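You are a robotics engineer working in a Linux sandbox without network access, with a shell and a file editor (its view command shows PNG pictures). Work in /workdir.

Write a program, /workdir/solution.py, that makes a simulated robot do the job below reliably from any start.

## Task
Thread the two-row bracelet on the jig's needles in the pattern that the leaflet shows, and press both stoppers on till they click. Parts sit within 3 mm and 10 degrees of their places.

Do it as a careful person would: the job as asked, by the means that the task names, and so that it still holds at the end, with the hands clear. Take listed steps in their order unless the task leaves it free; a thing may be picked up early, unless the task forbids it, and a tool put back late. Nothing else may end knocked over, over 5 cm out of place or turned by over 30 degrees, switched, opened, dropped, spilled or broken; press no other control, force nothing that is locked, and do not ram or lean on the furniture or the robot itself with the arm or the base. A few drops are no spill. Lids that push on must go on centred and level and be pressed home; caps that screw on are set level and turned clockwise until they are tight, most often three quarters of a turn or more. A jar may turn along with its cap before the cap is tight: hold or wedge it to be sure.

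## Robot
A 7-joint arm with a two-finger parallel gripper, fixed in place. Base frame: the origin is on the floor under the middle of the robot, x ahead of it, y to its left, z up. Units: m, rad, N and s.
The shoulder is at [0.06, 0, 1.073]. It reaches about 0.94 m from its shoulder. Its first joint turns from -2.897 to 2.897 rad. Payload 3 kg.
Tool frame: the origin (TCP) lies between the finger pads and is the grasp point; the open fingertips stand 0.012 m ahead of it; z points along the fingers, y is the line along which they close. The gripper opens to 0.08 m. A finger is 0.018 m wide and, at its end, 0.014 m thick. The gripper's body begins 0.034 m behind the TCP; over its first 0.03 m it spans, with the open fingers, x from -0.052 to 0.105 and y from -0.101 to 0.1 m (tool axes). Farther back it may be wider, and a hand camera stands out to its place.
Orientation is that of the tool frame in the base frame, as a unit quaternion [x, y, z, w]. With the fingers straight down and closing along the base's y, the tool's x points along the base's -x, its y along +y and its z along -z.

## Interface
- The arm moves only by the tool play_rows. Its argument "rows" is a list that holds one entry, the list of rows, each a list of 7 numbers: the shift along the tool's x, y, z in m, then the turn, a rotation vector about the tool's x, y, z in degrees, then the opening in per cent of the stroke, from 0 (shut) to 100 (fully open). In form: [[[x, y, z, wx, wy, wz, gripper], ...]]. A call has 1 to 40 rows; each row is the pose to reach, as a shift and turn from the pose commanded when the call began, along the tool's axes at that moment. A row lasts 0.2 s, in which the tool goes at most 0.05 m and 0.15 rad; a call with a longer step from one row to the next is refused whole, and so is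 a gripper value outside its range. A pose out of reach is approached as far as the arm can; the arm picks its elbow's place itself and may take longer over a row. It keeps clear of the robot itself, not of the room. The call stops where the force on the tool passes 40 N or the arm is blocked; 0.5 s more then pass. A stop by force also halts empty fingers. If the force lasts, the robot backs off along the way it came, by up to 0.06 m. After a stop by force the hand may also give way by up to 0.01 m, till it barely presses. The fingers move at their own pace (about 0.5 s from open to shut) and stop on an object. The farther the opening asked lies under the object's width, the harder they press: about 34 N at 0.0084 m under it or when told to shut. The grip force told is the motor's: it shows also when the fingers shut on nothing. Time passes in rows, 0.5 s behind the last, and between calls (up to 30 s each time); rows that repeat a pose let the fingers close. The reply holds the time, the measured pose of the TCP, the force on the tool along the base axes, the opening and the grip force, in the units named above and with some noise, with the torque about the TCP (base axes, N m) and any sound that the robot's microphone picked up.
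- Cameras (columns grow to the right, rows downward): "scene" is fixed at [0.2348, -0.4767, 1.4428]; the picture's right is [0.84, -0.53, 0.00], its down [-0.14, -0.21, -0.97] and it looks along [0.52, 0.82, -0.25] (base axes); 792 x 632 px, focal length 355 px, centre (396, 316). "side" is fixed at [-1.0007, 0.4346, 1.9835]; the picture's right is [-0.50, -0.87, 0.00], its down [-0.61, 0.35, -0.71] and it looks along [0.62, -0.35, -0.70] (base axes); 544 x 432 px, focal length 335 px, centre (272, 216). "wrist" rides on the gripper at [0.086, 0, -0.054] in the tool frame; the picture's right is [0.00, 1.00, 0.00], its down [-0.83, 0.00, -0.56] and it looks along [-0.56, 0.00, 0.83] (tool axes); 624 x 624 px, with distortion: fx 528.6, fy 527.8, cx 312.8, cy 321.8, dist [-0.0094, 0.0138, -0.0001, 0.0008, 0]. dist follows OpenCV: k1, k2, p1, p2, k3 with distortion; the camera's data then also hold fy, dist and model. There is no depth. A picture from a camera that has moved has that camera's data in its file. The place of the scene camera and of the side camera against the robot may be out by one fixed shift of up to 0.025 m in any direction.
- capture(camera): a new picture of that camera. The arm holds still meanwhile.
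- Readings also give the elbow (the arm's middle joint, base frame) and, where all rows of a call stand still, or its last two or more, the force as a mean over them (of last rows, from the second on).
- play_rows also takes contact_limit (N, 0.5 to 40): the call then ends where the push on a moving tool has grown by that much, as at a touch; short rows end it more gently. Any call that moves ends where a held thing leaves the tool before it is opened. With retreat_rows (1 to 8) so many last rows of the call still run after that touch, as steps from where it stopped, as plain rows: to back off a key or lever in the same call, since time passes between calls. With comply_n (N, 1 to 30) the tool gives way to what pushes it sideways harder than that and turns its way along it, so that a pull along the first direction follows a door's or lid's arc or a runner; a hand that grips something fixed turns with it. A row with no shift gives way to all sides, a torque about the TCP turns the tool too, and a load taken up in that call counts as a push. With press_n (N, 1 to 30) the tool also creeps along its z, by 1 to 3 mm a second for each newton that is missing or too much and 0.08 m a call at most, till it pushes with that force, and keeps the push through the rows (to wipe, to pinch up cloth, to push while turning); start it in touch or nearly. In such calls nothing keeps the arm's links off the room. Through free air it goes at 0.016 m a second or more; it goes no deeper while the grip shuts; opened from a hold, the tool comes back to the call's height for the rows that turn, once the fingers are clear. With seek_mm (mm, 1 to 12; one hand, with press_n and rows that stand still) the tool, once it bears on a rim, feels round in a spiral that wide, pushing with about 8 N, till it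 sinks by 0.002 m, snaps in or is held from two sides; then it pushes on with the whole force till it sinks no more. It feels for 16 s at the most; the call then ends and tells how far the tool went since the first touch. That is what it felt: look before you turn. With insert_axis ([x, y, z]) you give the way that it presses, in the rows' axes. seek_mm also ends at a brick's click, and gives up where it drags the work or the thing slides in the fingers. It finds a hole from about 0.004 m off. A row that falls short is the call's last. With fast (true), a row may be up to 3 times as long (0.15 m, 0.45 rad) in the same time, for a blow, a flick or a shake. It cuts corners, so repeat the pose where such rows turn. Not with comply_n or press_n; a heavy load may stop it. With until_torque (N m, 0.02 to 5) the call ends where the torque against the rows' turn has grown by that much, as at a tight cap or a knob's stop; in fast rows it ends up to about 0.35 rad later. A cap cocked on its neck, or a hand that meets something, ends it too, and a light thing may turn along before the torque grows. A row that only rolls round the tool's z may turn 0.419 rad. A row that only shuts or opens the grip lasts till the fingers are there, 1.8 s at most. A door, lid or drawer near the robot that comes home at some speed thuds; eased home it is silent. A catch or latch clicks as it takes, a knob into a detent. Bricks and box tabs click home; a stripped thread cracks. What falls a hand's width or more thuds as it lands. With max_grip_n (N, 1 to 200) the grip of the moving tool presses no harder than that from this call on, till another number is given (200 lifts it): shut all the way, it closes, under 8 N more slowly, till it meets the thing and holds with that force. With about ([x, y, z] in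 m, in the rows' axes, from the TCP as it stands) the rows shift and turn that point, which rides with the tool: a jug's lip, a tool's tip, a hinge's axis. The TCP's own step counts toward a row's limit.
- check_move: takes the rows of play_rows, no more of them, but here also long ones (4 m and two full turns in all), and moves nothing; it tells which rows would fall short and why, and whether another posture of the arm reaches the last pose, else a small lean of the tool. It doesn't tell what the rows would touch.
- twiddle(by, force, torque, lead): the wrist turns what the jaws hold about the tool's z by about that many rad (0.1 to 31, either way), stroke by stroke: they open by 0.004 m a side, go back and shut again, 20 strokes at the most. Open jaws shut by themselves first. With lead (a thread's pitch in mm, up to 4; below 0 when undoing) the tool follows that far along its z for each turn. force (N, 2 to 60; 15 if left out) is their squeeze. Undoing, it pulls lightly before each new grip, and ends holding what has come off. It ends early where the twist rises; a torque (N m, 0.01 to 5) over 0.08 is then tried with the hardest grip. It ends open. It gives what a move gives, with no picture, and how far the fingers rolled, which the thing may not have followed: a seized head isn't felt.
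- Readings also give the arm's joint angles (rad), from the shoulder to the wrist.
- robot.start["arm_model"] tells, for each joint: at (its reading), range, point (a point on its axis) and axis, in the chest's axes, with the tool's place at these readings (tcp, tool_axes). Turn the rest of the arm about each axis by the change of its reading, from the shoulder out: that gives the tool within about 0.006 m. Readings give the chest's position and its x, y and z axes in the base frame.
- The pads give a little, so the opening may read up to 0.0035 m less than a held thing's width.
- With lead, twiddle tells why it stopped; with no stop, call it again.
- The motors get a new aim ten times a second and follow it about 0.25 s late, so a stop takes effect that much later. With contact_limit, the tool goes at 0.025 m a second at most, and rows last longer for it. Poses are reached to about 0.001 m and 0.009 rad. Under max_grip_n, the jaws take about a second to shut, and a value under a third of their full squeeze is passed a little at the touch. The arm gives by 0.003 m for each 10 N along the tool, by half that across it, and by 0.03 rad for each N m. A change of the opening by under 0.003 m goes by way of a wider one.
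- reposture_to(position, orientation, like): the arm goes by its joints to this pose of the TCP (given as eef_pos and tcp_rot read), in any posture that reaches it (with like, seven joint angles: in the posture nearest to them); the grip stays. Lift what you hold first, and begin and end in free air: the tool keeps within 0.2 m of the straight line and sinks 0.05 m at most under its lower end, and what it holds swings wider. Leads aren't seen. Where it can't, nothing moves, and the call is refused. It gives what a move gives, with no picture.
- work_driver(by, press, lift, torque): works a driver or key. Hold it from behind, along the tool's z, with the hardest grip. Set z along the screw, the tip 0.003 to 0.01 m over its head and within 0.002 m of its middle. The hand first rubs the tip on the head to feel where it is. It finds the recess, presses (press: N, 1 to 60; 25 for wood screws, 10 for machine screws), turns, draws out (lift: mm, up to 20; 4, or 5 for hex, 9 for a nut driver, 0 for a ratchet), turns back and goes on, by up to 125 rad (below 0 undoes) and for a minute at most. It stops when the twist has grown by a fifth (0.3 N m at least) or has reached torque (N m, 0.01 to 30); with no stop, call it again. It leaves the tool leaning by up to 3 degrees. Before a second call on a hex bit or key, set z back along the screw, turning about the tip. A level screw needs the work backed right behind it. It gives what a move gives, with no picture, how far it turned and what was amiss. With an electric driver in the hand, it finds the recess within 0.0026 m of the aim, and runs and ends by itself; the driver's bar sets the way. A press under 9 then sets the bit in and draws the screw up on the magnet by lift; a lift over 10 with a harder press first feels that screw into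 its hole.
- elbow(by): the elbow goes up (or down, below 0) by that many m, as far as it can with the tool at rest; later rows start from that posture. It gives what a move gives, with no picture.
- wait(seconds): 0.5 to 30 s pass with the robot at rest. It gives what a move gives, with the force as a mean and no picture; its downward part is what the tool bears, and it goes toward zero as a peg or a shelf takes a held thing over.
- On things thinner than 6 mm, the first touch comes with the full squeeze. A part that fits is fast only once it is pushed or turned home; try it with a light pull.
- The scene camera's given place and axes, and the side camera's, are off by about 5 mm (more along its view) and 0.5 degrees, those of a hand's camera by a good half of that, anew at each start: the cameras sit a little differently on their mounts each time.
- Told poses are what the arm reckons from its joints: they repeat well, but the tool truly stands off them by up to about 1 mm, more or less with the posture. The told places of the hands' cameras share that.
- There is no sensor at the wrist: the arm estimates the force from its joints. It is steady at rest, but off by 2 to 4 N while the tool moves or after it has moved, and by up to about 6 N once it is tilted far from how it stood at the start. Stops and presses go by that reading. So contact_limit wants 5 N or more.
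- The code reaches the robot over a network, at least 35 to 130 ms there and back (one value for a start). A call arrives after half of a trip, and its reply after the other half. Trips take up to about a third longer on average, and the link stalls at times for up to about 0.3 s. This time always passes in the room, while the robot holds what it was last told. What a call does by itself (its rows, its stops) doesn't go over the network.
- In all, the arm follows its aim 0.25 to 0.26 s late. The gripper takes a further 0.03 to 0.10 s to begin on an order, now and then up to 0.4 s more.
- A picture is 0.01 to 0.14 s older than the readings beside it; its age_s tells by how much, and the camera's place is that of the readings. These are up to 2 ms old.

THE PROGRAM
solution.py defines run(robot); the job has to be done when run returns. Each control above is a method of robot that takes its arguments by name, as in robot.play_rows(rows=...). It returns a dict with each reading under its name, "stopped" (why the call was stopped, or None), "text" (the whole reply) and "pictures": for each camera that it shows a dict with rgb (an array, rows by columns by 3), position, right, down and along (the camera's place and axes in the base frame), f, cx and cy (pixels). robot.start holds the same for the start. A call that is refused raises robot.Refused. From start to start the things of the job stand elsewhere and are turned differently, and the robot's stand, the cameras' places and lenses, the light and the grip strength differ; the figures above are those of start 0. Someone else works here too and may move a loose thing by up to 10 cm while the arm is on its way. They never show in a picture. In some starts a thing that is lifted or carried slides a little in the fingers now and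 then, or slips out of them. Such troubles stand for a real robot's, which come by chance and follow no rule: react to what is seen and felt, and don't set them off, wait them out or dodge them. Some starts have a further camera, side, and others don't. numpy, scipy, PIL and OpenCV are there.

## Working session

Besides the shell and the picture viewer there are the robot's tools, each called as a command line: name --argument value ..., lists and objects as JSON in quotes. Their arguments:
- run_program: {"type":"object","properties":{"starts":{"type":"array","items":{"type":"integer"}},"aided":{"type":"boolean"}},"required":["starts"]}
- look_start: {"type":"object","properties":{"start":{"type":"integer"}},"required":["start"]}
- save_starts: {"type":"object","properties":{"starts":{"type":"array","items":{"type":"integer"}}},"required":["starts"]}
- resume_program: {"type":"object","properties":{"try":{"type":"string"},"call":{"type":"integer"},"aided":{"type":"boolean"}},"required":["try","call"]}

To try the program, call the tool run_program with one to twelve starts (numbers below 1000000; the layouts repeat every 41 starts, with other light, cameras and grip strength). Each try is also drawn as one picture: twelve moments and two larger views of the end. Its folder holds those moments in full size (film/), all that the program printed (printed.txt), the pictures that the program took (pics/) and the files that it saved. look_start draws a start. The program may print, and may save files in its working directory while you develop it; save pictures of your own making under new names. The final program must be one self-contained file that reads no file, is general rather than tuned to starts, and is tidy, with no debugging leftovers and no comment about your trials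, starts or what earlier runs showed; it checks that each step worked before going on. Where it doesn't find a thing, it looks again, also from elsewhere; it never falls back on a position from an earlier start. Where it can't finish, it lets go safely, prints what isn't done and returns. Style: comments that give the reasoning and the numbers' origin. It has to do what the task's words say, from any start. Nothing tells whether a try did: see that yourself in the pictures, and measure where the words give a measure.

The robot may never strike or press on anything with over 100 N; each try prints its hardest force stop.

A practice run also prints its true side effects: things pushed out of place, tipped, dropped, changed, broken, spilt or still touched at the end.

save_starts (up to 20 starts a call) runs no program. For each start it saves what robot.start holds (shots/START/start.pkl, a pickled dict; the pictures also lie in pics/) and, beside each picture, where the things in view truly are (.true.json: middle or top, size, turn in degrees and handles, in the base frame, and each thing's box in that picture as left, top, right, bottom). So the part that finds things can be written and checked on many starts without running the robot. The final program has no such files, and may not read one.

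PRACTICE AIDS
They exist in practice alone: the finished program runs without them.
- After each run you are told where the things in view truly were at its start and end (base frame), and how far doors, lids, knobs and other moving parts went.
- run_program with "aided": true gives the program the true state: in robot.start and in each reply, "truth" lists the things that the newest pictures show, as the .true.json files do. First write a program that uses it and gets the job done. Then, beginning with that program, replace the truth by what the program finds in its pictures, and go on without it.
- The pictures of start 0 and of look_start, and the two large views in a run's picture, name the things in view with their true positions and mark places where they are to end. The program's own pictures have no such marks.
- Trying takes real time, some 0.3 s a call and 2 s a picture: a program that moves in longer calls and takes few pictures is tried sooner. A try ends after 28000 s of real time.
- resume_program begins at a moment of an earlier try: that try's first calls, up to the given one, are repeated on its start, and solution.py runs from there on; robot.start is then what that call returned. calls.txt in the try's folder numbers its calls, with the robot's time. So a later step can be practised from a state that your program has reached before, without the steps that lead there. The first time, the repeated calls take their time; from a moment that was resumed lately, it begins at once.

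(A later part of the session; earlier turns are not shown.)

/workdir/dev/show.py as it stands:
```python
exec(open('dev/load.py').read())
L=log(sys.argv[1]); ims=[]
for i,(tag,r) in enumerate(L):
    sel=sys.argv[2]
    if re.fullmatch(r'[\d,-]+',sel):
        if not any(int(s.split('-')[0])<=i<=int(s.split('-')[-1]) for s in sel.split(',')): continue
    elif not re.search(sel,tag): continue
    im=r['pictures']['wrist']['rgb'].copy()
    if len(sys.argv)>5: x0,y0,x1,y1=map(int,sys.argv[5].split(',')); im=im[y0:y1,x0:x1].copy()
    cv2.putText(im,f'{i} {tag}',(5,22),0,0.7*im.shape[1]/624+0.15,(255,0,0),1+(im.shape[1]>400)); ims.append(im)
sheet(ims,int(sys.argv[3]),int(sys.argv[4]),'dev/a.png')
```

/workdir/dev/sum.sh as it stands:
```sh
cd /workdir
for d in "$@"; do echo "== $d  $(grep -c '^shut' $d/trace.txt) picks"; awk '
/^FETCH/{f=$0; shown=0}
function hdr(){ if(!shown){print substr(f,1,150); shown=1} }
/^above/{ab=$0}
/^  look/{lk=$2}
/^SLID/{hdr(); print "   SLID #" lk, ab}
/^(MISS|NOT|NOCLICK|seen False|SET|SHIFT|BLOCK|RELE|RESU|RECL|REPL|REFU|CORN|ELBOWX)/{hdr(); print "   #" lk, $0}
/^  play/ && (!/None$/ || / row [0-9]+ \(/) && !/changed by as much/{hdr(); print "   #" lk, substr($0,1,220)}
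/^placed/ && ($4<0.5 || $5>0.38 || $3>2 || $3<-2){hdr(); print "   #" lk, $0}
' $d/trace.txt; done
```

run_program --starts '[54,55,56,57,58,59,60,61,62,63,64,65]' --aided true

```text
start 54: the program ran to its end; ended at 679 s after 486 calls; force stops 0; side effects: none; picture: runs/031_start54/film.png
truly, at the start (base frame, m): end bar middle [0.6, 0.234, 0.749], turned 73.0 degrees; teal barrel bead middle [0.142, 0.833, 0.747], turned 14.0 degrees; cream barrel bead middle [0.296, 0.72, 0.747], turned 153.0 degrees; spacer bar middle [0.358, 0.242, 0.744], turned 168.0 degrees; cream barrel bead middle [0.31, 0.277, 0.747], turned -161.0 degrees; orange barrel bead middle [0.333, 0.364, 0.747], turned -103.0 degrees; spacer bar middle [0.264, 0.339, 0.744], turned 16.0 degrees; orange barrel bead middle [0.237, 0.405, 0.747], turned -14.0 degrees; teal barrel bead middle [0.1, 0.722, 0.751], turned 134.0 degrees; teal barrel bead middle [0.076, 0.529, 0.747], turned -73.0 degrees; orange barrel bead middle [0.299, 0.509, 0.747], turned 44.0 degrees; spacer bar middle [0.393, 0.184, 0.744], turned -57.0 degrees; orange barrel bead middle [0.26, 0.506, 0.747], turned 125.0 degrees; cream barrel bead middle [0.082, 0.81, 0.747], turned -23.0 degrees; spacer bar middle [0.629, 0.096, 0.744], turned -138.0 degrees; cream barrel bead middle [0.268, 0.599, 0.751], turned -55.0 degrees
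truly, at the end (base frame, m): end bar middle [0.356, 0.456, 0.765], turned 135.0 degrees; teal barrel bead middle [0.363, 0.449, 0.883], turned 60.0 degrees; cream barrel bead middle [0.349, 0.463, 0.8], turned -102.0 degrees; spacer bar middle [0.356, 0.456, 0.872], turned 136.0 degrees; cream barrel bead middle [0.363, 0.448, 0.777], turned -157.0 degrees; orange barrel bead middle [0.349, 0.463, 0.823], turned -48.0 degrees; spacer bar middle [0.356, 0.456, 0.811], turned -45.0 degrees; orange barrel bead middle [0.363, 0.449, 0.8], turned -34.0 degrees; teal barrel bead middle [0.349, 0.463, 0.777], turned 134.0 degrees; teal barrel bead middle [0.363, 0.449, 0.823], turned -35.0 degrees; orange barrel bead middle [0.349, 0.463, 0.861], turned 39.0 degrees; spacer bar middle [0.356, 0.456, 0.789], turned -45.0 degrees; orange barrel bead middle [0.363, 0.448, 0.838], turned 106.0 degrees; cream barrel bead middle [0.363, 0.449, 0.861], turned 2.0 degrees; spacer bar middle [0.356, 0.456, 0.849], turned -46.0 degrees; cream barrel bead middle [0.348, 0.463, 0.883], turned -106.0 degrees
The bracelet is threaded as the leaflet shows, and both stoppers have clicked.

start 55: the program ran to its end; ended at 714 s after 520 calls; force stops 0; side effects: none; picture: runs/031_start55/film.png
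truly, at the start (base frame, m): end bar middle [0.668, -0.214, 0.749], turned -3.0 degrees; teal barrel bead middle [0.581, 0.138, 0.747], turned 83.0 degrees; cream barrel bead middle [0.556, 0.326, 0.751], turned -123.0 degrees; spacer bar middle [0.581, -0.341, 0.748], turned 68.0 degrees; cream barrel bead middle [0.468, 0.485, 0.747], turned -136.0 degrees; orange barrel bead middle [0.46, 0.441, 0.747], turned 64.0 degrees; spacer bar middle [0.636, -0.361, 0.748], turned 129.0 degrees; orange barrel bead middle [0.66, 0.443, 0.747], turned -160.0 degrees; teal barrel bead middle [0.58, 0.482, 0.747], turned 1.0 degrees; teal barrel bead middle [0.525, -0.054, 0.747], turned 139.0 degrees; orange barrel bead middle [0.515, 0.192, 0.751], turned 180.0 degrees; spacer bar middle [0.485, 0.114, 0.744], turned 9.0 degrees; orange barrel bead middle [0.643, 0.481, 0.747], turned -66.0 degrees; cream barrel bead middle [0.551, 0.219, 0.751], turned 75.0 degrees; spacer bar middle [0.671, -0.087, 0.744], turned 130.0 degrees; cream barrel bead middle [0.619, 0.183, 0.751], turned -173.0 degrees
truly, at the end (base frame, m): end bar middle [0.609, 0.035, 0.765], turned 90.0 degrees; teal barrel bead middle [0.609, 0.046, 0.838], turned 102.0 degrees; cream barrel bead middle [0.61, 0.046, 0.8], turned -124.0 degrees; spacer bar middle [0.609, 0.036, 0.789], turned 88.0 degrees; cream barrel bead middle [0.609, 0.026, 0.861], turned -136.0 degrees; orange barrel bead middle [0.609, 0.026, 0.8], turned 68.0 degrees; spacer bar middle [0.609, 0.036, 0.811], turned 90.0 degrees; orange barrel bead middle [0.609, 0.026, 0.838], turned -156.0 degrees; teal barrel bead middle [0.609, 0.045, 0.777], turned 2.0 degrees; teal barrel bead middle [0.609, 0.025, 0.823], turned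 139.0 degrees; orange barrel bead middle [0.609, 0.045, 0.861], turned -120.0 degrees; spacer bar middle [0.609, 0.036, 0.849], turned 90.0 degrees; orange barrel bead middle [0.608, 0.046, 0.823], turned -5.0 degrees; cream barrel bead middle [0.609, 0.026, 0.777], turned 74.0 degrees; spacer bar middle [0.609, 0.035, 0.872], turned 89.0 degrees; cream barrel bead middle [0.609, 0.046, 0.883], turned -146.0 degrees
The bracelet is threaded as the leaflet shows, and both stoppers have clicked.

start 56: the program ran to its end; ended at 844 s after 515 calls; force stops 0; side effects: none; picture: runs/031_start56/film.png
truly, at the start (base frame, m): end bar middle [0.362, -0.179, 0.745], turned 101.0 degrees; teal barrel bead middle [0.491, 0.011, 0.747], turned -176.0 degrees; cream barrel bead middle [0.529, 0.291, 0.751], turned 170.0 degrees; spacer bar middle [0.478, -0.248, 0.748], turned -14.0 degrees; cream barrel bead middle [0.538, 0.074, 0.751], turned 104.0 degrees; orange barrel bead middle [0.348, -0.101, 0.747], turned 84.0 degrees; spacer bar middle [0.549, -0.355, 0.748], turned 94.0 degrees; orange barrel bead middle [0.362, 0.188, 0.747], turned -125.0 degrees; teal barrel bead middle [0.342, 0.259, 0.747], turned 147.0 degrees; teal barrel bead middle [0.661, 0.187, 0.747], turned 119.0 degrees; orange barrel bead middle [0.361, 0.349, 0.747], turned -73.0 degrees; spacer bar middle [0.435, -0.07, 0.744], turned -98.0 degrees; orange barrel bead middle [0.334, -0.014, 0.747], turned -82.0 degrees; cream barrel bead middle [0.404, -0.038, 0.747], turned -35.0 degrees; spacer bar middle [0.653, -0.313, 0.744], turned -127.0 degrees; cream barrel bead middle [0.364, 0.288, 0.747], turned 38.0 degrees
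truly, at the end (base frame, m): end bar middle [0.503, -0.07, 0.765], turned 90.0 degrees; teal barrel bead middle [0.491, 0.011, 0.747], turned -176.0 degrees; spacer bar middle [0.503, -0.07, 0.789], turned 90.0 degrees; cream barrel bead middle [0.538, 0.074, 0.751], turned 104.0 degrees; spacer bar middle [0.503, -0.07, 0.812], turned 90.0 degrees; orange barrel bead middle [0.503, -0.06, 0.823], turned 175.0 degrees; teal barrel bead middle [0.503, -0.06, 0.777], turned 148.0 degrees; spacer bar middle [0.503, -0.071, 0.849], turned -90.0 degrees; orange barrel bead middle [0.504, -0.061, 0.861], turned -121.0 degrees; cream barrel bead middle [0.503, -0.06, 0.8], turned -70.0 degrees; spacer bar middle [0.689, -0.327, 0.744], turned -124.0 degrees; cream barrel bead middle [0.503, -0.08, 0.861], turned -27.0 degrees; teal barrel bead middle [0.503, -0.061, 0.838], turned -148.0 degrees; end bar middle [0.461, -0.166, 0.745], turned -38.0 degrees; bead stopper middle [0.514, -0.142, 0.747], turned 54.0 degrees; bead stopper middle [0.606, -0.286, 0.747], turned -95.0 degrees
Not done: the leaflet's steps from number 11 on, because no spacer part could be picked up

start 57: the program ran to its end; ended at 726 s after 497 calls; force stops 0; side effects: none; picture: runs/031_start57/film.png
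truly, at the start (base frame, m): end bar middle [0.76, -0.201, 0.745], turned 145.0 degrees; teal barrel bead middle [0.557, 0.171, 0.747], turned 116.0 degrees; cream barrel bead middle [0.613, 0.329, 0.751], turned -5.0 degrees; spacer bar middle [0.723, -0.093, 0.744], turned 51.0 degrees; cream barrel bead middle [0.74, 0.313, 0.747], turned -67.0 degrees; orange barrel bead middle [0.465, 0.068, 0.747], turned -39.0 degrees; spacer bar middle [0.525, 0.089, 0.744], turned 153.0 degrees; teal barrel bead middle [0.578, 0.515, 0.751], turned 103.0 degrees; teal barrel bead middle [0.46, 0.127, 0.747], turned -79.0 degrees; orange barrel bead middle [0.519, 0.297, 0.751], turned -93.0 degrees; spacer bar middle [0.689, -0.315, 0.744], turned -173.0 degrees; cream barrel bead middle [0.473, 0.22, 0.747], turned -62.0 degrees; spacer bar middle [0.593, -0.001, 0.744], turned 153.0 degrees; teal barrel bead middle [0.71, 0.274, 0.747], turned 87.0 degrees; end bar middle [0.58, -0.206, 0.749], turned -4.0 degrees; bead stopper middle [0.477, -0.172, 0.747], turned 108.0 degrees
truly, at the end (base frame, m): end bar middle [0.61, 0.107, 0.896], turned -90.0 degrees; teal barrel bead middle [0.609, 0.096, 0.883], turned -110.0 degrees; cream barrel bead middle [0.61, 0.096, 0.777], turned -9.0 degrees; spacer bar middle [0.609, 0.106, 0.849], turned 90.0 degrees; cream barrel bead middle [0.61, 0.096, 0.861], turned 15.0 degrees; orange barrel bead middle [0.609, 0.096, 0.8], turned -39.0 degrees; spacer bar middle [0.609, 0.106, 0.811], turned -87.0 degrees; orange barrel bead middle [0.609, 0.116, 0.823], turned 62.0 degrees; teal barrel bead middle [0.609, 0.116, 0.777], turned 103.0 degrees; teal barrel bead middle [0.61, 0.096, 0.823], turned -78.0 degrees; orange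 barrel bead middle [0.61, 0.116, 0.861], turned -93.0 degrees; spacer bar middle [0.609, 0.105, 0.872], turned -91.0 degrees; orange barrel bead middle [0.61, 0.096, 0.838], turned -171.0 degrees; cream barrel bead middle [0.609, 0.116, 0.8], turned -63.0 degrees; spacer bar middle [0.609, 0.107, 0.789], turned 90.0 degrees; cream barrel bead middle [0.61, 0.116, 0.883], turned 33.0 degrees
The bracelet is threaded as the leaflet shows, and both stoppers have clicked.

start 58: the program ran to its end; ended at 732 s after 497 calls; force stops 0; side effects: none; picture: runs/031_start58/film.png
truly, at the start (base frame, m): end bar middle [0.569, -0.343, 0.749], turned 165.0 degrees; teal barrel bead middle [0.419, 0.116, 0.747], turned 32.0 degrees; cream barrel bead middle [0.738, 0.389, 0.747], turned 3.0 degrees; spacer bar middle [0.503, -0.149, 0.748], turned -98.0 degrees; cream barrel bead middle [0.564, 0.39, 0.751], turned -118.0 degrees; orange barrel bead middle [0.52, 0.024, 0.747], turned 172.0 degrees; spacer bar middle [0.493, 0.105, 0.744], turned 87.0 degrees; orange barrel bead middle [0.695, 0.507, 0.747], turned 54.0 degrees; teal barrel bead middle [0.694, 0.262, 0.747], turned 83.0 degrees; teal barrel bead middle [0.439, 0.147, 0.747], turned 46.0 degrees; orange barrel bead middle [0.445, 0.472, 0.747], turned -137.0 degrees; spacer bar middle [0.489, -0.098, 0.744], turned -98.0 degrees; orange barrel bead middle [0.704, 0.324, 0.747], turned 109.0 degrees; cream barrel bead middle [0.717, 0.452, 0.747], turned 143.0 degrees; spacer bar middle [0.422, -0.201, 0.744], turned -68.0 degrees; cream barrel bead middle [0.548, 0.23, 0.751], turned -19.0 degrees
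truly, at the end (base frame, m): end bar middle [0.574, 0.071, 0.896], turned 90.0 degrees; teal barrel bead middle [0.575, 0.081, 0.777], turned 31.0 degrees; cream barrel bead middle [0.573, 0.061, 0.861], turned 20.0 degrees; spacer bar middle [0.574, 0.07, 0.872], turned -90.0 degrees; cream barrel bead middle [0.574, 0.081, 0.8], turned -113.0 degrees; orange barrel bead middle [0.574, 0.06, 0.838], turned -113.0 degrees; spacer bar middle [0.574, 0.07, 0.811], turned 90.0 degrees; orange barrel bead middle [0.574, 0.081, 0.861], turned 99.0 degrees; teal barrel bead middle [0.574, 0.081, 0.838], turned 155.0 degrees; teal barrel bead middle [0.575, 0.06, 0.823], turned 46.0 degrees; orange barrel bead middle [0.574, 0.081, 0.823], turned -160.0 degrees; spacer bar middle [0.573, 0.07, 0.849], turned 90.0 degrees; orange barrel bead middle [0.574, 0.061, 0.8], turned 89.0 degrees; cream barrel bead middle [0.574, 0.08, 0.883], turned -171.0 degrees; spacer bar middle [0.574, 0.071, 0.789], turned -90.0 degrees; cream barrel bead middle [0.574, 0.061, 0.777], turned -20.0 degrees
The bracelet is threaded as the leaflet shows, and both stoppers have clicked.

start 59: the program ran to its end; ended at 726 s after 506 calls; force stops 1, the hardest at 40 N; side effects: none; picture: runs/031_start59/film.png
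truly, at the start (base frame, m): end bar middle [0.553, 0.128, 0.749], turned 149.0 degrees; teal barrel bead middle [0.355, 0.618, 0.747], turned -88.0 degrees; cream barrel bead middle [0.048, 0.551, 0.747], turned -126.0 degrees; spacer bar middle [0.669, 0.085, 0.748], turned 65.0 degrees; cream barrel bead middle [0.424, 0.319, 0.747], turned -142.0 degrees; orange barrel bead middle [0.283, 0.353, 0.747], turned -73.0 degrees; spacer bar middle [0.337, 0.346, 0.744], turned 161.0 degrees; orange barrel bead middle [0.309, 0.676, 0.747], turned -143.0 degrees; teal barrel bead middle [0.128, 0.554, 0.751], turned 66.0 degrees; teal barrel bead middle [0.205, 0.578, 0.751], turned -36.0 degrees; orange barrel bead middle [0.141, 0.457, 0.747], turned 14.0 degrees; spacer bar middle [0.625, 0.361, 0.744], turned 150.0 degrees; orange barrel bead middle [0.081, 0.686, 0.747], turned 131.0 degrees; cream barrel bead middle [0.195, 0.783, 0.747], turned 48.0 degrees; spacer bar middle [0.313, 0.296, 0.744], turned -122.0 degrees; cream barrel bead middle [0.225, 0.38, 0.747], turned -176.0 degrees
truly, at the end (base frame, m): end bar middle [0.406, 0.406, 0.896], turned 135.0 degrees; teal barrel bead middle [0.399, 0.412, 0.838], turned -23.0 degrees; cream barrel bead middle [0.413, 0.399, 0.777], turned -125.0 degrees; spacer bar middle [0.406, 0.406, 0.789], turned 136.0 degrees; cream barrel bead middle [0.413, 0.399, 0.861], turned -111.0 degrees; orange barrel bead middle [0.399, 0.413, 0.861], turned -106.0 degrees; spacer bar middle [0.406, 0.405, 0.849], turned 134.0 degrees; orange barrel bead middle [0.413, 0.399, 0.838], turned -158.0 degrees; teal barrel bead middle [0.413, 0.399, 0.883], turned 157.0 degrees; teal barrel bead middle [0.398, 0.412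, 0.777], turned -36.0 degrees; orange barrel bead middle [0.399, 0.413, 0.823], turned 6.0 degrees; spacer bar middle [0.406, 0.405, 0.811], turned 135.0 degrees; orange barrel bead middle [0.412, 0.399, 0.8], turned 131.0 degrees; cream barrel bead middle [0.398, 0.413, 0.883], turned 93.0 degrees; spacer bar middle [0.406, 0.406, 0.872], turned -45.0 degrees; cream barrel bead middle [0.399, 0.413, 0.8], turned -176.0 degrees
The bracelet is threaded as the leaflet shows, and both stoppers have clicked.

start 60: the program ran to its end; ended at 757 s after 529 calls; force stops 0; side effects: none; picture: runs/031_start60/film.png
truly, at the start (base frame, m): end bar middle [0.082, -0.653, 0.745], turned 155.0 degrees; teal barrel bead middle [0.466, -0.3, 0.747], turned 55.0 degrees; cream barrel bead middle [0.817, -0.239, 0.747], turned 176.0 degrees; spacer bar middle [0.26, -0.65, 0.748], turned -82.0 degrees; cream barrel bead middle [0.804, -0.286, 0.747], turned -87.0 degrees; orange barrel bead middle [0.401, -0.3, 0.747], turned -83.0 degrees; spacer bar middle [0.142, -0.685, 0.744], turned 156.0 degrees; teal barrel bead middle [0.316, -0.326, 0.747], turned 54.0 degrees; orange barrel bead middle [0.572, -0.061, 0.747], turned 11.0 degrees; spacer bar middle [0.393, -0.617, 0.744], turned 175.0 degrees; orange barrel bead middle [0.422, -0.237, 0.747], turned 103.0 degrees; cream barrel bead middle [0.547, -0.178, 0.751], turned 111.0 degrees; spacer bar middle [0.233, -0.702, 0.748], turned -95.0 degrees; cream barrel bead middle [0.734, -0.094, 0.747], turned 112.0 degrees; teal barrel bead middle [0.63, 0.001, 0.747], turned 4.0 degrees; end bar middle [0.384, -0.361, 0.745], turned 43.0 degrees
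truly, at the end (base frame, m): end bar middle [0.456, -0.406, 0.765], turned -135.0 degrees; teal barrel bead middle [0.448, -0.413, 0.883], turned 50.0 degrees; cream barrel bead middle [0.463, -0.398, 0.8], turned -150.0 degrees; spacer bar middle [0.456, -0.406, 0.789], turned -134.0 degrees; cream barrel bead middle [0.463, -0.398, 0.883], turned -22.0 degrees; orange barrel bead middle [0.449, -0.413, 0.838], turned -113.0 degrees; spacer bar middle [0.456, -0.407, 0.849], turned 45.0 degrees; orange barrel bead middle [0.463, -0.399, 0.861], turned -24.0 degrees; teal barrel bead middle [0.464, -0.398, 0.838], turned 101.0 degrees; teal barrel bead middle [0.463, -0.399, 0.777], turned 55.0 degrees; orange barrel bead middle [0.449, -0.413, 0.8], turned 12.0 degrees; spacer bar middle [0.456, -0.405, 0.811], turned -135.0 degrees; orange barrel bead middle [0.463, -0.398, 0.823], turned 104.0 degrees; cream barrel bead middle [0.449, -0.413, 0.861], turned 21.0 degrees; spacer bar middle [0.456, -0.406, 0.872], turned -135.0 degrees; cream barrel bead middle [0.448, -0.413, 0.777], turned 114.0 degrees
The bracelet is threaded as the leaflet shows, and both stoppers have clicked.

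start 61: the program ran to its end; ended at 905 s after 664 calls; force stops 0; side effects: none; picture: runs/031_start61/film.png
truly, at the start (base frame, m): end bar middle [0.484, -0.093, 0.749], turned -114.0 degrees; teal barrel bead middle [0.281, 0.363, 0.747], turned -123.0 degrees; cream barrel bead middle [0.313, 0.285, 0.747], turned -24.0 degrees; spacer bar middle [0.389, -0.226, 0.744], turned -144.0 degrees; cream barrel bead middle [0.408, 0.518, 0.751], turned 156.0 degrees; orange barrel bead middle [0.294, 0.502, 0.747], turned -116.0 degrees; spacer bar middle [0.285, -0.03, 0.744], turned -72.0 degrees; orange barrel bead middle [0.576, 0.588, 0.747], turned 36.0 degrees; teal barrel bead middle [0.551, 0.629, 0.747], turned -143.0 degrees; teal barrel bead middle [0.336, 0.656, 0.747], turned 147.0 degrees; orange barrel bead middle [0.419, 0.653, 0.747], turned -101.0 degrees; spacer bar middle [0.365, -0.1, 0.748], turned -26.0 degrees; orange barrel bead middle [0.586, 0.523, 0.747], turned -59.0 degrees; cream barrel bead middle [0.345, 0.533, 0.751], turned -20.0 degrees; spacer bar middle [0.594, -0.036, 0.744], turned 158.0 degrees; cream barrel bead middle [0.281, 0.587, 0.747], turned -158.0 degrees
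truly, at the end (base frame, m): end bar middle [0.432, 0.212, 0.896], turned -90.0 degrees; cream barrel bead middle [0.432, 0.223, 0.883], turned -33.0 degrees; spacer bar middle [0.432, 0.212, 0.789], turned -90.0 degrees; orange barrel bead middle [0.432, 0.203, 0.838], turned -46.0 degrees; orange barrel bead middle [0.432, 0.222, 0.861], turned 80.0 degrees; teal barrel bead middle [0.433, 0.203, 0.883], turned -133.0 degrees; orange barrel bead middle [0.432, 0.222, 0.823], turned -32.0 degrees; cream barrel bead middle [0.432, 0.202, 0.861], turned 66.0 degrees; spacer bar middle [0.433, 0.212, 0.849], turned 90.0 degrees; cream barrel bead middle [0.432, 0.222, 0.8], turned -158.0 degrees; teal barrel bead middle [0.432, 0.222, 0.838], turned -98.0 degrees; end bar middle [0.433, 0.212, 0.765], turned -89.0 degrees; bead stopper middle [0.432, 0.222, 0.909], turned -103.0 degrees; bead stopper middle [0.432, 0.202, 0.909], turned -104.0 degrees; leaflet middle [0.716, 0.212, 0.873], turned -90.0 degrees; pink barrel bead middle [0.412, 0.424, 0.751], turned -90.0 degrees
The bracelet is threaded as the leaflet shows, and both stoppers have clicked.

start 62: the program ran to its end; ended at 755 s after 543 calls; force stops 0; side effects: none; picture: runs/031_start62/film.png
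truly, at the start (base frame, m): end bar middle [0.517, -0.14, 0.749], turned -68.0 degrees; teal barrel bead middle [0.52, 0.546, 0.747], turned 21.0 degrees; cream barrel bead middle [0.358, 0.476, 0.747], turned 23.0 degrees; spacer bar middle [0.586, -0.203, 0.744], turned 95.0 degrees; cream barrel bead middle [0.343, 0.203, 0.747], turned -105.0 degrees; orange barrel bead middle [0.369, 0.131, 0.747], turned -176.0 degrees; spacer bar middle [0.515, -0.208, 0.748], turned -79.0 degrees; orange barrel bead middle [0.6, 0.565, 0.747], turned 8.0 degrees; teal barrel bead middle [0.342, 0.382, 0.747], turned -99.0 degrees; teal barrel bead middle [0.632, 0.371, 0.747], turned -115.0 degrees; orange barrel bead middle [0.613, 0.312, 0.747], turned 145.0 degrees; spacer bar middle [0.357, -0.103, 0.744], turned -41.0 degrees; orange barrel bead middle [0.43, 0.114, 0.747], turned 99.0 degrees; cream barrel bead middle [0.342, 0.305, 0.747], turned -77.0 degrees; spacer bar middle [0.367, 0.069, 0.744], turned -55.0 degrees; cream barrel bead middle [0.463, 0.253, 0.747], turned 7.0 degrees
truly, at the end (base frame, m): end bar middle [0.504, 0.142, 0.765], turned -90.0 degrees; teal barrel bead middle [0.503, 0.151, 0.838], turned 22.0 degrees; spacer bar middle [0.503, 0.142, 0.872], turned 90.0 degrees; cream barrel bead middle [0.503, 0.132, 0.777], turned -106.0 degrees; spacer bar middle [0.504, 0.141, 0.789], turned -90.0 degrees; orange barrel bead middle [0.504, 0.152, 0.861], turned 81.0 degrees; teal barrel bead middle [0.503, 0.152, 0.777], turned -100.0 degrees; teal barrel bead middle [0.503, 0.132, 0.823], turned -40.0 degrees; spacer bar middle [0.504, 0.142, 0.849], turned -91.0 degrees; orange barrel bead middle [0.504, 0.131, 0.838], turned 175.0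 degrees; spacer bar middle [0.503, 0.142, 0.811], turned -90.0 degrees; cream barrel bead middle [0.503, 0.152, 0.883], turned 13.0 degrees; teal barrel bead middle [0.503, 0.132, 0.883], turned 93.0 degrees; end bar middle [0.502, 0.142, 0.896], turned -89.0 degrees; bead stopper middle [0.503, 0.152, 0.909], turned 177.0 degrees; bead stopper middle [0.503, 0.132, 0.909], turned -85.0 degrees
The bracelet is threaded as the leaflet shows, and both stoppers have clicked.

start 63: the program ran to its end; ended at 809 s after 548 calls; force stops 0; side effects: none; picture: runs/031_start63/film.png
truly, at the start (base frame, m): end bar middle [0.469, 0.103, 0.745], turned -117.0 degrees; spacer bar middle [0.588, -0.039, 0.744], turned 25.0 degrees; cream barrel bead middle [0.52, 0.35, 0.751], turned -150.0 degrees; orange barrel bead middle [0.579, 0.38, 0.751], turned 84.0 degrees; spacer bar middle [0.475, -0.109, 0.744], turned 45.0 degrees; orange barrel bead middle [0.499, 0.078, 0.747], turned 41.0 degrees; teal barrel bead middle [0.536, 0.463, 0.747], turned 105.0 degrees; teal barrel bead middle [0.471, 0.027, 0.747], turned -96.0 degrees; orange barrel bead middle [0.525, 0.128, 0.747], turned -110.0 degrees; spacer bar middle [0.511, -0.024, 0.744], turned 18.0 degrees; orange barrel bead middle [0.727, 0.46, 0.747], turned -141.0 degrees; cream barrel bead middle [0.46, 0.264, 0.747], turned -28.0 degrees; spacer bar middle [0.633, -0.409, 0.744], turned 57.0 degrees; cream barrel bead middle [0.557, 0.067, 0.747], turned 59.0 degrees; teal barrel bead middle [0.755, 0.371, 0.747], turned 4.0 degrees; end bar middle [0.614, -0.236, 0.749], turned -53.0 degrees
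truly, at the end (base frame, m): end bar middle [0.61, 0.035, 0.896], turned -90.0 degrees; teal barrel bead middle [0.61, 0.026, 0.883], turned -134.0 degrees; cream barrel bead middle [0.609, 0.045, 0.8], turned 144.0 degrees; spacer bar middle [0.609, 0.036, 0.872], turned 90.0 degrees; cream barrel bead middle [0.61, 0.026, 0.777], turned -68.0 degrees; orange barrel bead middle [0.61, 0.026, 0.8], turned 83.0 degrees; spacer bar middle [0.61, 0.035, 0.811], turned 91.0 degrees; orange barrel bead middle [0.61, 0.026, 0.838], turned 11.0 degrees; teal barrel bead middle [0.61, 0.046, 0.777], turned 107.0 degrees; teal barrel bead middle [0.609, 0.025, 0.823], turned -95.0 degrees; orange barrel bead middle [0.61, 0.045, 0.823], turned -110.0 degrees; spacer bar middle [0.609, 0.035, 0.789], turned 91.0 degrees; orange barrel bead middle [0.61, 0.046, 0.861], turned -98.0 degrees; cream barrel bead middle [0.609, 0.026, 0.861], turned -28.0 degrees; spacer bar middle [0.609, 0.035, 0.849], turned 89.0 degrees; cream barrel bead middle [0.609, 0.046, 0.883], turned 156.0 degrees
The bracelet is threaded as the leaflet shows, and both stoppers have clicked.

start 64: the program ran to its end; ended at 46 s after 34 calls; force stops 0; side effects: none; picture: runs/031_start64/film.png
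truly, at the start (base frame, m): end bar middle [0.634, -0.102, 0.745], turned -10.0 degrees; teal barrel bead middle [0.391, 0.197, 0.747], turned -17.0 degrees; cream barrel bead middle [0.447, 0.465, 0.751], turned -117.0 degrees; spacer bar middle [0.4, 0.105, 0.744], turned -177.0 degrees; cream barrel bead middle [0.37, 0.575, 0.747], turned -53.0 degrees; orange barrel bead middle [0.496, 0.498, 0.751], turned -146.0 degrees; spacer bar middle [0.514, -0.068, 0.748], turned 29.0 degrees; orange barrel bead middle [0.371, 0.441, 0.747], turned 169.0 degrees; teal barrel bead middle [0.416, 0.16, 0.747], turned 110.0 degrees; teal barrel bead middle [0.44, 0.518, 0.751], turned -142.0 degrees; orange barrel bead middle [0.471, 0.588, 0.747], turned 95.0 degrees; spacer bar middle [0.367, -0.028, 0.744], turned 28.0 degrees; orange barrel bead middle [0.509, 0.457, 0.751], turned 111.0 degrees; cream barrel bead middle [0.583, 0.571, 0.747], turned -148.0 degrees; spacer bar middle [0.483, 0.046, 0.744], turned 143.0 degrees; cream barrel bead middle [0.521, 0.555, 0.747], turned 35.0 degrees
truly, at the end (base frame, m): end bar middle [0.634, -0.102, 0.745], turned -10.0 degrees; teal barrel bead middle [0.391, 0.197, 0.747], turned -17.0 degrees; cream barrel bead middle [0.447, 0.465, 0.751], turned -117.0 degrees; spacer bar middle [0.4, 0.105, 0.744], turned -177.0 degrees; cream barrel bead middle [0.37, 0.575, 0.747], turned -53.0 degrees; orange barrel bead middle [0.496, 0.498, 0.751], turned -146.0 degrees; spacer bar middle [0.514, -0.068, 0.748], turned 29.0 degrees; orange barrel bead middle [0.371, 0.441, 0.747], turned 169.0 degrees; teal barrel bead middle [0.416, 0.16, 0.747], turned 110.0 degrees; teal barrel bead middle [0.44, 0.518, 0.751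], turned -142.0 degrees; spacer bar middle [0.367, -0.028, 0.744], turned 28.0 degrees; orange barrel bead middle [0.509, 0.457, 0.751], turned 111.0 degrees; spacer bar middle [0.483, 0.046, 0.744], turned 143.0 degrees; teal barrel bead middle [0.439, 0.209, 0.747], turned 53.0 degrees; end bar middle [0.601, -0.302, 0.745], turned -89.0 degrees; bead stopper middle [0.347, -0.247, 0.747], turned -115.0 degrees
Not done: the leaflet's steps from number 2 on, because the jig's marks do not agree between the views

start 65: the program ran to its end; ended at 704 s after 497 calls; force stops 0; side effects: none; picture: runs/031_start65/film.png
truly, at the start (base frame, m): end bar middle [0.421, -0.179, 0.745], turned 19.0 degrees; teal barrel bead middle [0.634, 0.33, 0.751], turned -154.0 degrees; cream barrel bead middle [0.419, 0.278, 0.747], turned 46.0 degrees; spacer bar middle [0.732, -0.105, 0.744], turned -91.0 degrees; cream barrel bead middle [0.496, 0.351, 0.751], turned 150.0 degrees; orange barrel bead middle [0.486, 0.18, 0.747], turned 36.0 degrees; spacer bar middle [0.427, 0.123, 0.744], turned 17.0 degrees; orange barrel bead middle [0.448, 0.361, 0.747], turned -96.0 degrees; teal barrel bead middle [0.469, 0.576, 0.747], turned -20.0 degrees; teal barrel bead middle [0.705, 0.495, 0.747], turned -30.0 degrees; orange barrel bead middle [0.413, 0.377, 0.747], turned -42.0 degrees; spacer bar middle [0.704, -0.234, 0.744], turned -33.0 degrees; orange barrel bead middle [0.527, 0.523, 0.751], turned -27.0 degrees; cream barrel bead middle [0.717, 0.352, 0.747], turned -150.0 degrees; spacer bar middle [0.598, -0.295, 0.744], turned -82.0 degrees; cream barrel bead middle [0.693, 0.553, 0.747], turned 168.0 degrees
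truly, at the end (base frame, m): end bar middle [0.574, 0.141, 0.765], turned 90.0 degrees; teal barrel bead middle [0.574, 0.132, 0.823], turned -65.0 degrees; cream barrel bead middle [0.574, 0.132, 0.777], turned 50.0 degrees; spacer bar middle [0.573, 0.141, 0.872], turned -90.0 degrees; cream barrel bead middle [0.574, 0.151, 0.8], turned -143.0 degrees; orange barrel bead middle [0.573, 0.152, 0.823], turned 121.0 degrees; spacer bar middle [0.574, 0.141, 0.789], turned 89.0 degrees; orange barrel bead middle [0.573, 0.132, 0.838], turned -7.0 degrees; teal barrel bead middle [0.574, 0.151, 0.777], turned -22.0 degrees; teal barrel bead middle [0.574, 0.131, 0.883], turned -16.0 degrees; orange barrel bead middle [0.573, 0.132, 0.8], turned -61.0 degrees; spacer bar middle [0.573, 0.142, 0.849], turned 90.0 degrees; orange barrel bead middle [0.574, 0.151, 0.861], turned -19.0 degrees; cream barrel bead middle [0.574, 0.132, 0.861], turned -55.0 degrees; spacer bar middle [0.573, 0.141, 0.811], turned -90.0 degrees; cream barrel bead middle [0.574, 0.152, 0.883], turned -143.0 degrees
The bracelet is threaded as the leaflet shows, and both stoppers have clicked.
```

```bash
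cd /workdir && sh dev/sum.sh runs/031_start{54,55,57,58,59,60,61,62,63,65} | cut -c1-200; grep -v "  play" runs/031_start64/trace.txt
```

```text
== runs/031_start54  20 picks
FETCH orange [-81.11 -49.53   7.43] yaw=-55 pitch=0 skew=0 w=17 aside=0.0 lift=0 slack=6.0 gap=19.6 body=25 reach=142 cost=0.3
   #57 placed orange 0.5 0.82 0.5
FETCH teal [-66.14  63.62   7.43] yaw=-125 pitch=0 skew=0 w=17 aside=0.0 lift=0 slack=6.0 gap=10.3 body=21 reach=59 cost=0.8
   #67 placed teal -0.0 0.91 0.4
FETCH orange [-33.23 103.3    7.43] yaw=-15 pitch=0 skew=0 w=17 aside=3.0 lift=0 slack=6.0 gap=4.4 body=27 reach=153 cost=0.5
   #69 BLOCK gone [-0.    0.52  0.14] -0.03
FETCH orange [-33.42 102.87   7.43] yaw=-15 pitch=0 skew=0 w=17 aside=3.0 lift=0 slack=6.0 gap=4.5 body=27 reach=153 cost=0.5
   #70 seen False [-33.42 102.87   7.43] 0.9 0.91 True
FETCH orange [-2.64 77.14  7.43] yaw=5 pitch=40 skew=0 w=17 aside=-3.0 lift=0 slack=6.0 gap=4.4 body=12 reach=152 cost=6.4
   #85 placed orange 0.1 0.82 0.42
== runs/031_start55  21 picks
FETCH orange [-147.47  405.17    7.43] yaw=-0 pitch=0 skew=0 w=17 aside=0.0 lift=0 slack=6.0 gap=7.8 body=36 reach=157 cost=0.0
   SLID #45 above [-0.03  0.02  3.47] 0.0
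FETCH teal [-127.4    10.55    7.43] yaw=40 pitch=0 skew=0 w=17 aside=0.0 lift=0 slack=6.0 gap=32.5 body=25 reach=81 cost=0.2
   #99   play 13 [608.9  25.2 932.9] [ -0.4   9.7 -21.5] [0.6, -0.4, -1.4] 0.0 549.9 thud  stopped in row 13: the held thing left the tool; the commanded pose is now the measured one
   #99 RELEASED by itself teal
   #100 placed teal 0.2 0.06 1.26
   #101 placed teal 2.6 0.05 1.48
   #102 placed teal -6.1 0.24 1.67
   #102 NOT PLACED
FETCH teal [-92.09   2.77   7.43] yaw=-85 pitch=0 skew=0 w=17 aside=0.0 lift=0 slack=6.0 gap=6.8 body=29 reach=115 cost=0.4
   SLID #113 above [-0.01 -0.01  2.33] 0.0
== runs/031_start57  20 picks
FETCH spacer [ 113.15 -198.84    4.  ] yaw=-49 pitch=0 skew=-10 w=12 aside=9.0 lift=0 slack=4.0 gap=4.5 body=27 reach=123 cost=2.3
   #76 SHIFT orange [-88.97 191.04  11.43] [25.98 15.    0.  ]
== runs/031_start58  20 picks
FETCH teal [-12.1  442.65   7.43] yaw=-0 pitch=0 skew=0 w=17 aside=0.0 lift=0 slack=6.0 gap=40.1 body=31 reach=77 cost=0.0
   #23 BLOCK gone [-0.    0.53 -0.8 ] 0.03
FETCH teal [-11.93 442.37   7.43] yaw=-0 pitch=0 skew=0 w=17 aside=0.0 lift=0 slack=6.0 gap=39.8 body=31 reach=77 cost=0.0
   #99 seen False [-11.93 442.37   7.43] 0.87 0.94 True
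== runs/031_start59  20 picks
FETCH spacer [-143.03  -12.27    4.  ] yaw=-77 pitch=0 skew=0 w=12 aside=0.0 lift=0 slack=6.0 gap=15.3 body=28 reach=92 cost=0.4
   #33   play 7 [312.8 295.9 754.4] [-0.2  0.2 -5.9] [-1.8, 0.6, 0.0] 0.0243 175.1   stopped in row 5: the force on the tool passed its limit at 40 N (the readings are from after the stop); the comman
   #33 BLOCK 5.9
FETCH cream [-48.77 -73.63   7.43] yaw=-35 pitch=-8 skew=0 w=17 aside=0.0 lift=0 slack=6.0 gap=10.8 body=23 reach=134 cost=0.9
   #88 RESURVEY spacer
== runs/031_start60  21 picks
FETCH teal [-163.24  411.15    7.43] yaw=-0 pitch=0 skew=0 w=17 aside=0.0 lift=0 slack=6.0 gap=20.7 body=38 reach=160 cost=0.0
   #25 BLOCK gone [-0.   -0.15 -1.26] 0.12
FETCH orange [-113.88   36.09    7.43] yaw=30 pitch=0 skew=0 w=17 aside=0.0 lift=0 slack=6.0 gap=19.4 body=26 reach=89 cost=0.1
   SLID #74 above [-0.   -0.    1.38] 0.0
FETCH cream [-96.44 225.95  11.43] yaw=90 pitch=0 skew=0 w=17 aside=-3.0 lift=0 slack=6.0 gap=4.0 body=31 reach=50 cost=1.0
   #90 SHIFT spacer [  51.91 -367.14    8.  ] [-25.98  15.     0.  ]
FETCH spacer [  29.91 -354.91    8.  ] yaw=39 pitch=0 skew=0 w=12 aside=0.0 lift=0 slack=6.0 gap=8.5 body=39 reach=45 cost=0.2
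   #95   play 18 [ 456.1 -406.5  933.4] [89.4 -0.1 42.5] [-0.5, -0.4, 2.0] 0.0 545.3   stopped in row 14: the held thing left the tool; the commanded pose is now the measured one
   #95 RELEASED by itself spacer
== runs/031_start61  21 picks
FETCH cream [-153.23  373.89    7.43] yaw=0 pitch=0 skew=0 w=17 aside=0.0 lift=0 slack=6.0 gap=9.7 body=38 reach=136 cost=0.0
   SLID #40 above [0.   0.   1.56] 0.0
FETCH teal [ 52.06 445.87   7.43] yaw=-30 pitch=-8 skew=0 w=17 aside=0.0 lift=0 slack=6.0 gap=25.7 body=28 reach=37 cost=0.8
   #65 MISS 0.0 -0.8
   #66 MISS 0.0 -0.8
   #67 MISS 1.5 -0.6
FETCH spacer [ 163.51 -247.32    4.  ] yaw=89 pitch=0 skew=20 w=12 aside=0.0 lift=0 slack=6.0 gap=1000.0 body=13 reach=22 cost=3.9
   SLID #78 above [ 0.03 -0.03 -3.37] 0.3
   #78 MISS 0.0 -2.2
   #79 MISS 0.0 -2.3
   #80 MISS 1.5 -2.1
   #81 MISS -1.5 -2.2
   #81 SET DOWN spacer [ -20.98 -243.55   14.67] 0.0
FETCH spacer [-145.89 -241.89    4.  ] yaw=-79 pitch=24 skew=-6 w=39 aside=-4.5 lift=0 slack=6.0 gap=16.9 body=22 reach=18 cost=6.4
   #108 RESURVEY cream
   #115 RESURVEY cream
   #122 RESURVEY cream
   #129 RESURVEY cream
FETCH cream [-109.52   66.82    9.12] yaw=20 pitch=0 skew=0 w=17 aside=0.0 lift=0 slack=6.0 gap=31.8 body=34 reach=85 cost=0.1
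   #137 seen False [-109.52   66.82    9.12] 0.61 0.0 False
FETCH stopper [-66.58 -31.45   7.  ] yaw=-75 pitch=-8 skew=0 w=14 aside=0.0 lift=0 slack=6.0 gap=10.7 body=15 reach=30 cost=2.7
   #161 MISS 0.0 0.2
   #162 MISS 0.0 0.2
   #163 MISS 1.5 0.0
== runs/031_start62  21 picks
FETCH orange [109.34 171.07   7.43] yaw=-60 pitch=0 skew=0 w=17 aside=0.0 lift=0 slack=6.0 gap=14.9 body=25 reach=115 cost=0.3
   SLID #55 above [ 0.   -0.    2.66] 0.0
FETCH cream [-145.64  334.23    7.43] yaw=45 pitch=0 skew=0 w=17 aside=0.0 lift=0 slack=6.0 gap=4.7 body=37 reach=128 cost=0.2
   SLID #85 above [-0.01 -0.    1.87] 0.0
FETCH spacer [  83.4  -344.35    4.  ] yaw=-91 pitch=0 skew=-6 w=39 aside=3.0 lift=0 slack=6.0 gap=3.9 body=33 reach=135 cost=3.1
   #90 MISS 0.0 3.3
   #91 MISS 0.0 4.0
   SLID #92 above [ 0.   -0.    1.31] 0.4
   #92 MISS 1.5 2.4
   #93 MISS -1.5 1.9
   #93 SET DOWN spacer [-118.72  -38.06   15.88] 0.0
== runs/031_start63  20 picks
FETCH cream [-148.4   228.58    7.43] yaw=-0 pitch=0 skew=0 w=17 aside=0.0 lift=0 slack=6.0 gap=6.9 body=28 reach=148 cost=0.0
   #28 BLOCK gone [ 0.   -0.49  0.31] 0.02
FETCH cream [-152.94  140.63    7.43] yaw=-0 pitch=0 skew=0 w=17 aside=0.0 lift=0 slack=6.0 gap=11.4 body=38 reach=135 cost=0.0
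   #88 SHIFT spacer [-21.85 -74.07   4.  ] [-25.98 -15.     0.  ]
   #89 seen False [-21.85 -74.07   4.  ] 0.83 0.94 True
   #89 RESURVEY spacer
   #96 SHIFT spacer [-21.33 -74.32   4.  ] [-25.98 -15.     0.  ]
   #97 seen False [-21.33 -74.32   4.  ] 0.9 0.96 True
   #97 RESURVEY spacer
   #104 SHIFT spacer [-21.32 -74.53   4.  ] [-25.98 -15.     0.  ]
FETCH cream [-52.44  31.99   7.43] yaw=-95 pitch=-16 skew=0 w=17 aside=-3.0 lift=0 slack=6.0 gap=3.6 body=8 reach=92 cost=6.3
   #116 SHIFT teal [-15.33  70.5    7.43] [-15.    25.98   0.  ]
== runs/031_start65  20 picks
FETCH teal [105.58 164.54   7.43] yaw=-60 pitch=0 skew=0 w=17 aside=0.0 lift=0 slack=6.0 gap=8.0 body=27 reach=103 cost=0.3
   #58 BLOCK gone [ 0.    0.03 -0.39] 0.01
  look 0 search [0.962, -0.524, -0.534, 2.231, -0.229, 1.513, 0.272]
  look 1 search [0.951, 0.0, -0.693, 2.082, 0.094, 1.396, 0.232]
  look 2 cal [0.946, -0.051, -0.675, 2.014, 0.068, 1.504, 0.267]
  look 3 cal [0.913, -0.058, -0.616, 2.475, -0.058, 0.716, 0.342]
  look 4 cal [0.841, -0.051, -0.546, 2.471, -0.035, 0.712, 1.379]
  look 5 cal [1.011, -0.058, -0.714, 2.473, -0.054, 0.714, -0.618]
  look 6 cal [1.026, -0.059, -0.73, 2.473, -0.066, 0.712, -2.611]
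  look 7 cal [0.967, -0.058, -0.67, 2.477, -0.056, 0.707, -1.838]
  look 8 cal [0.852, -0.124, -0.812, 2.538, 0.403, 0.714, -1.834]
  look 9 cal [0.963, 0.133, -0.421, 2.211, -0.363, 1.07, -0.805]
  look 10 cal [0.819, -0.054, -0.52, 2.475, -0.051, 0.71, -1.225]
jig [0.5  0.14 0.74] -0.0041729970761873805 3.960784676432268 [5, 5, 4, 5, 0, 1, 0, 5, 0]
```

```bash
cd /workdir && python dev/show.py runs/031_start64 "0-11" 4 390
```

```text
(no output)
```

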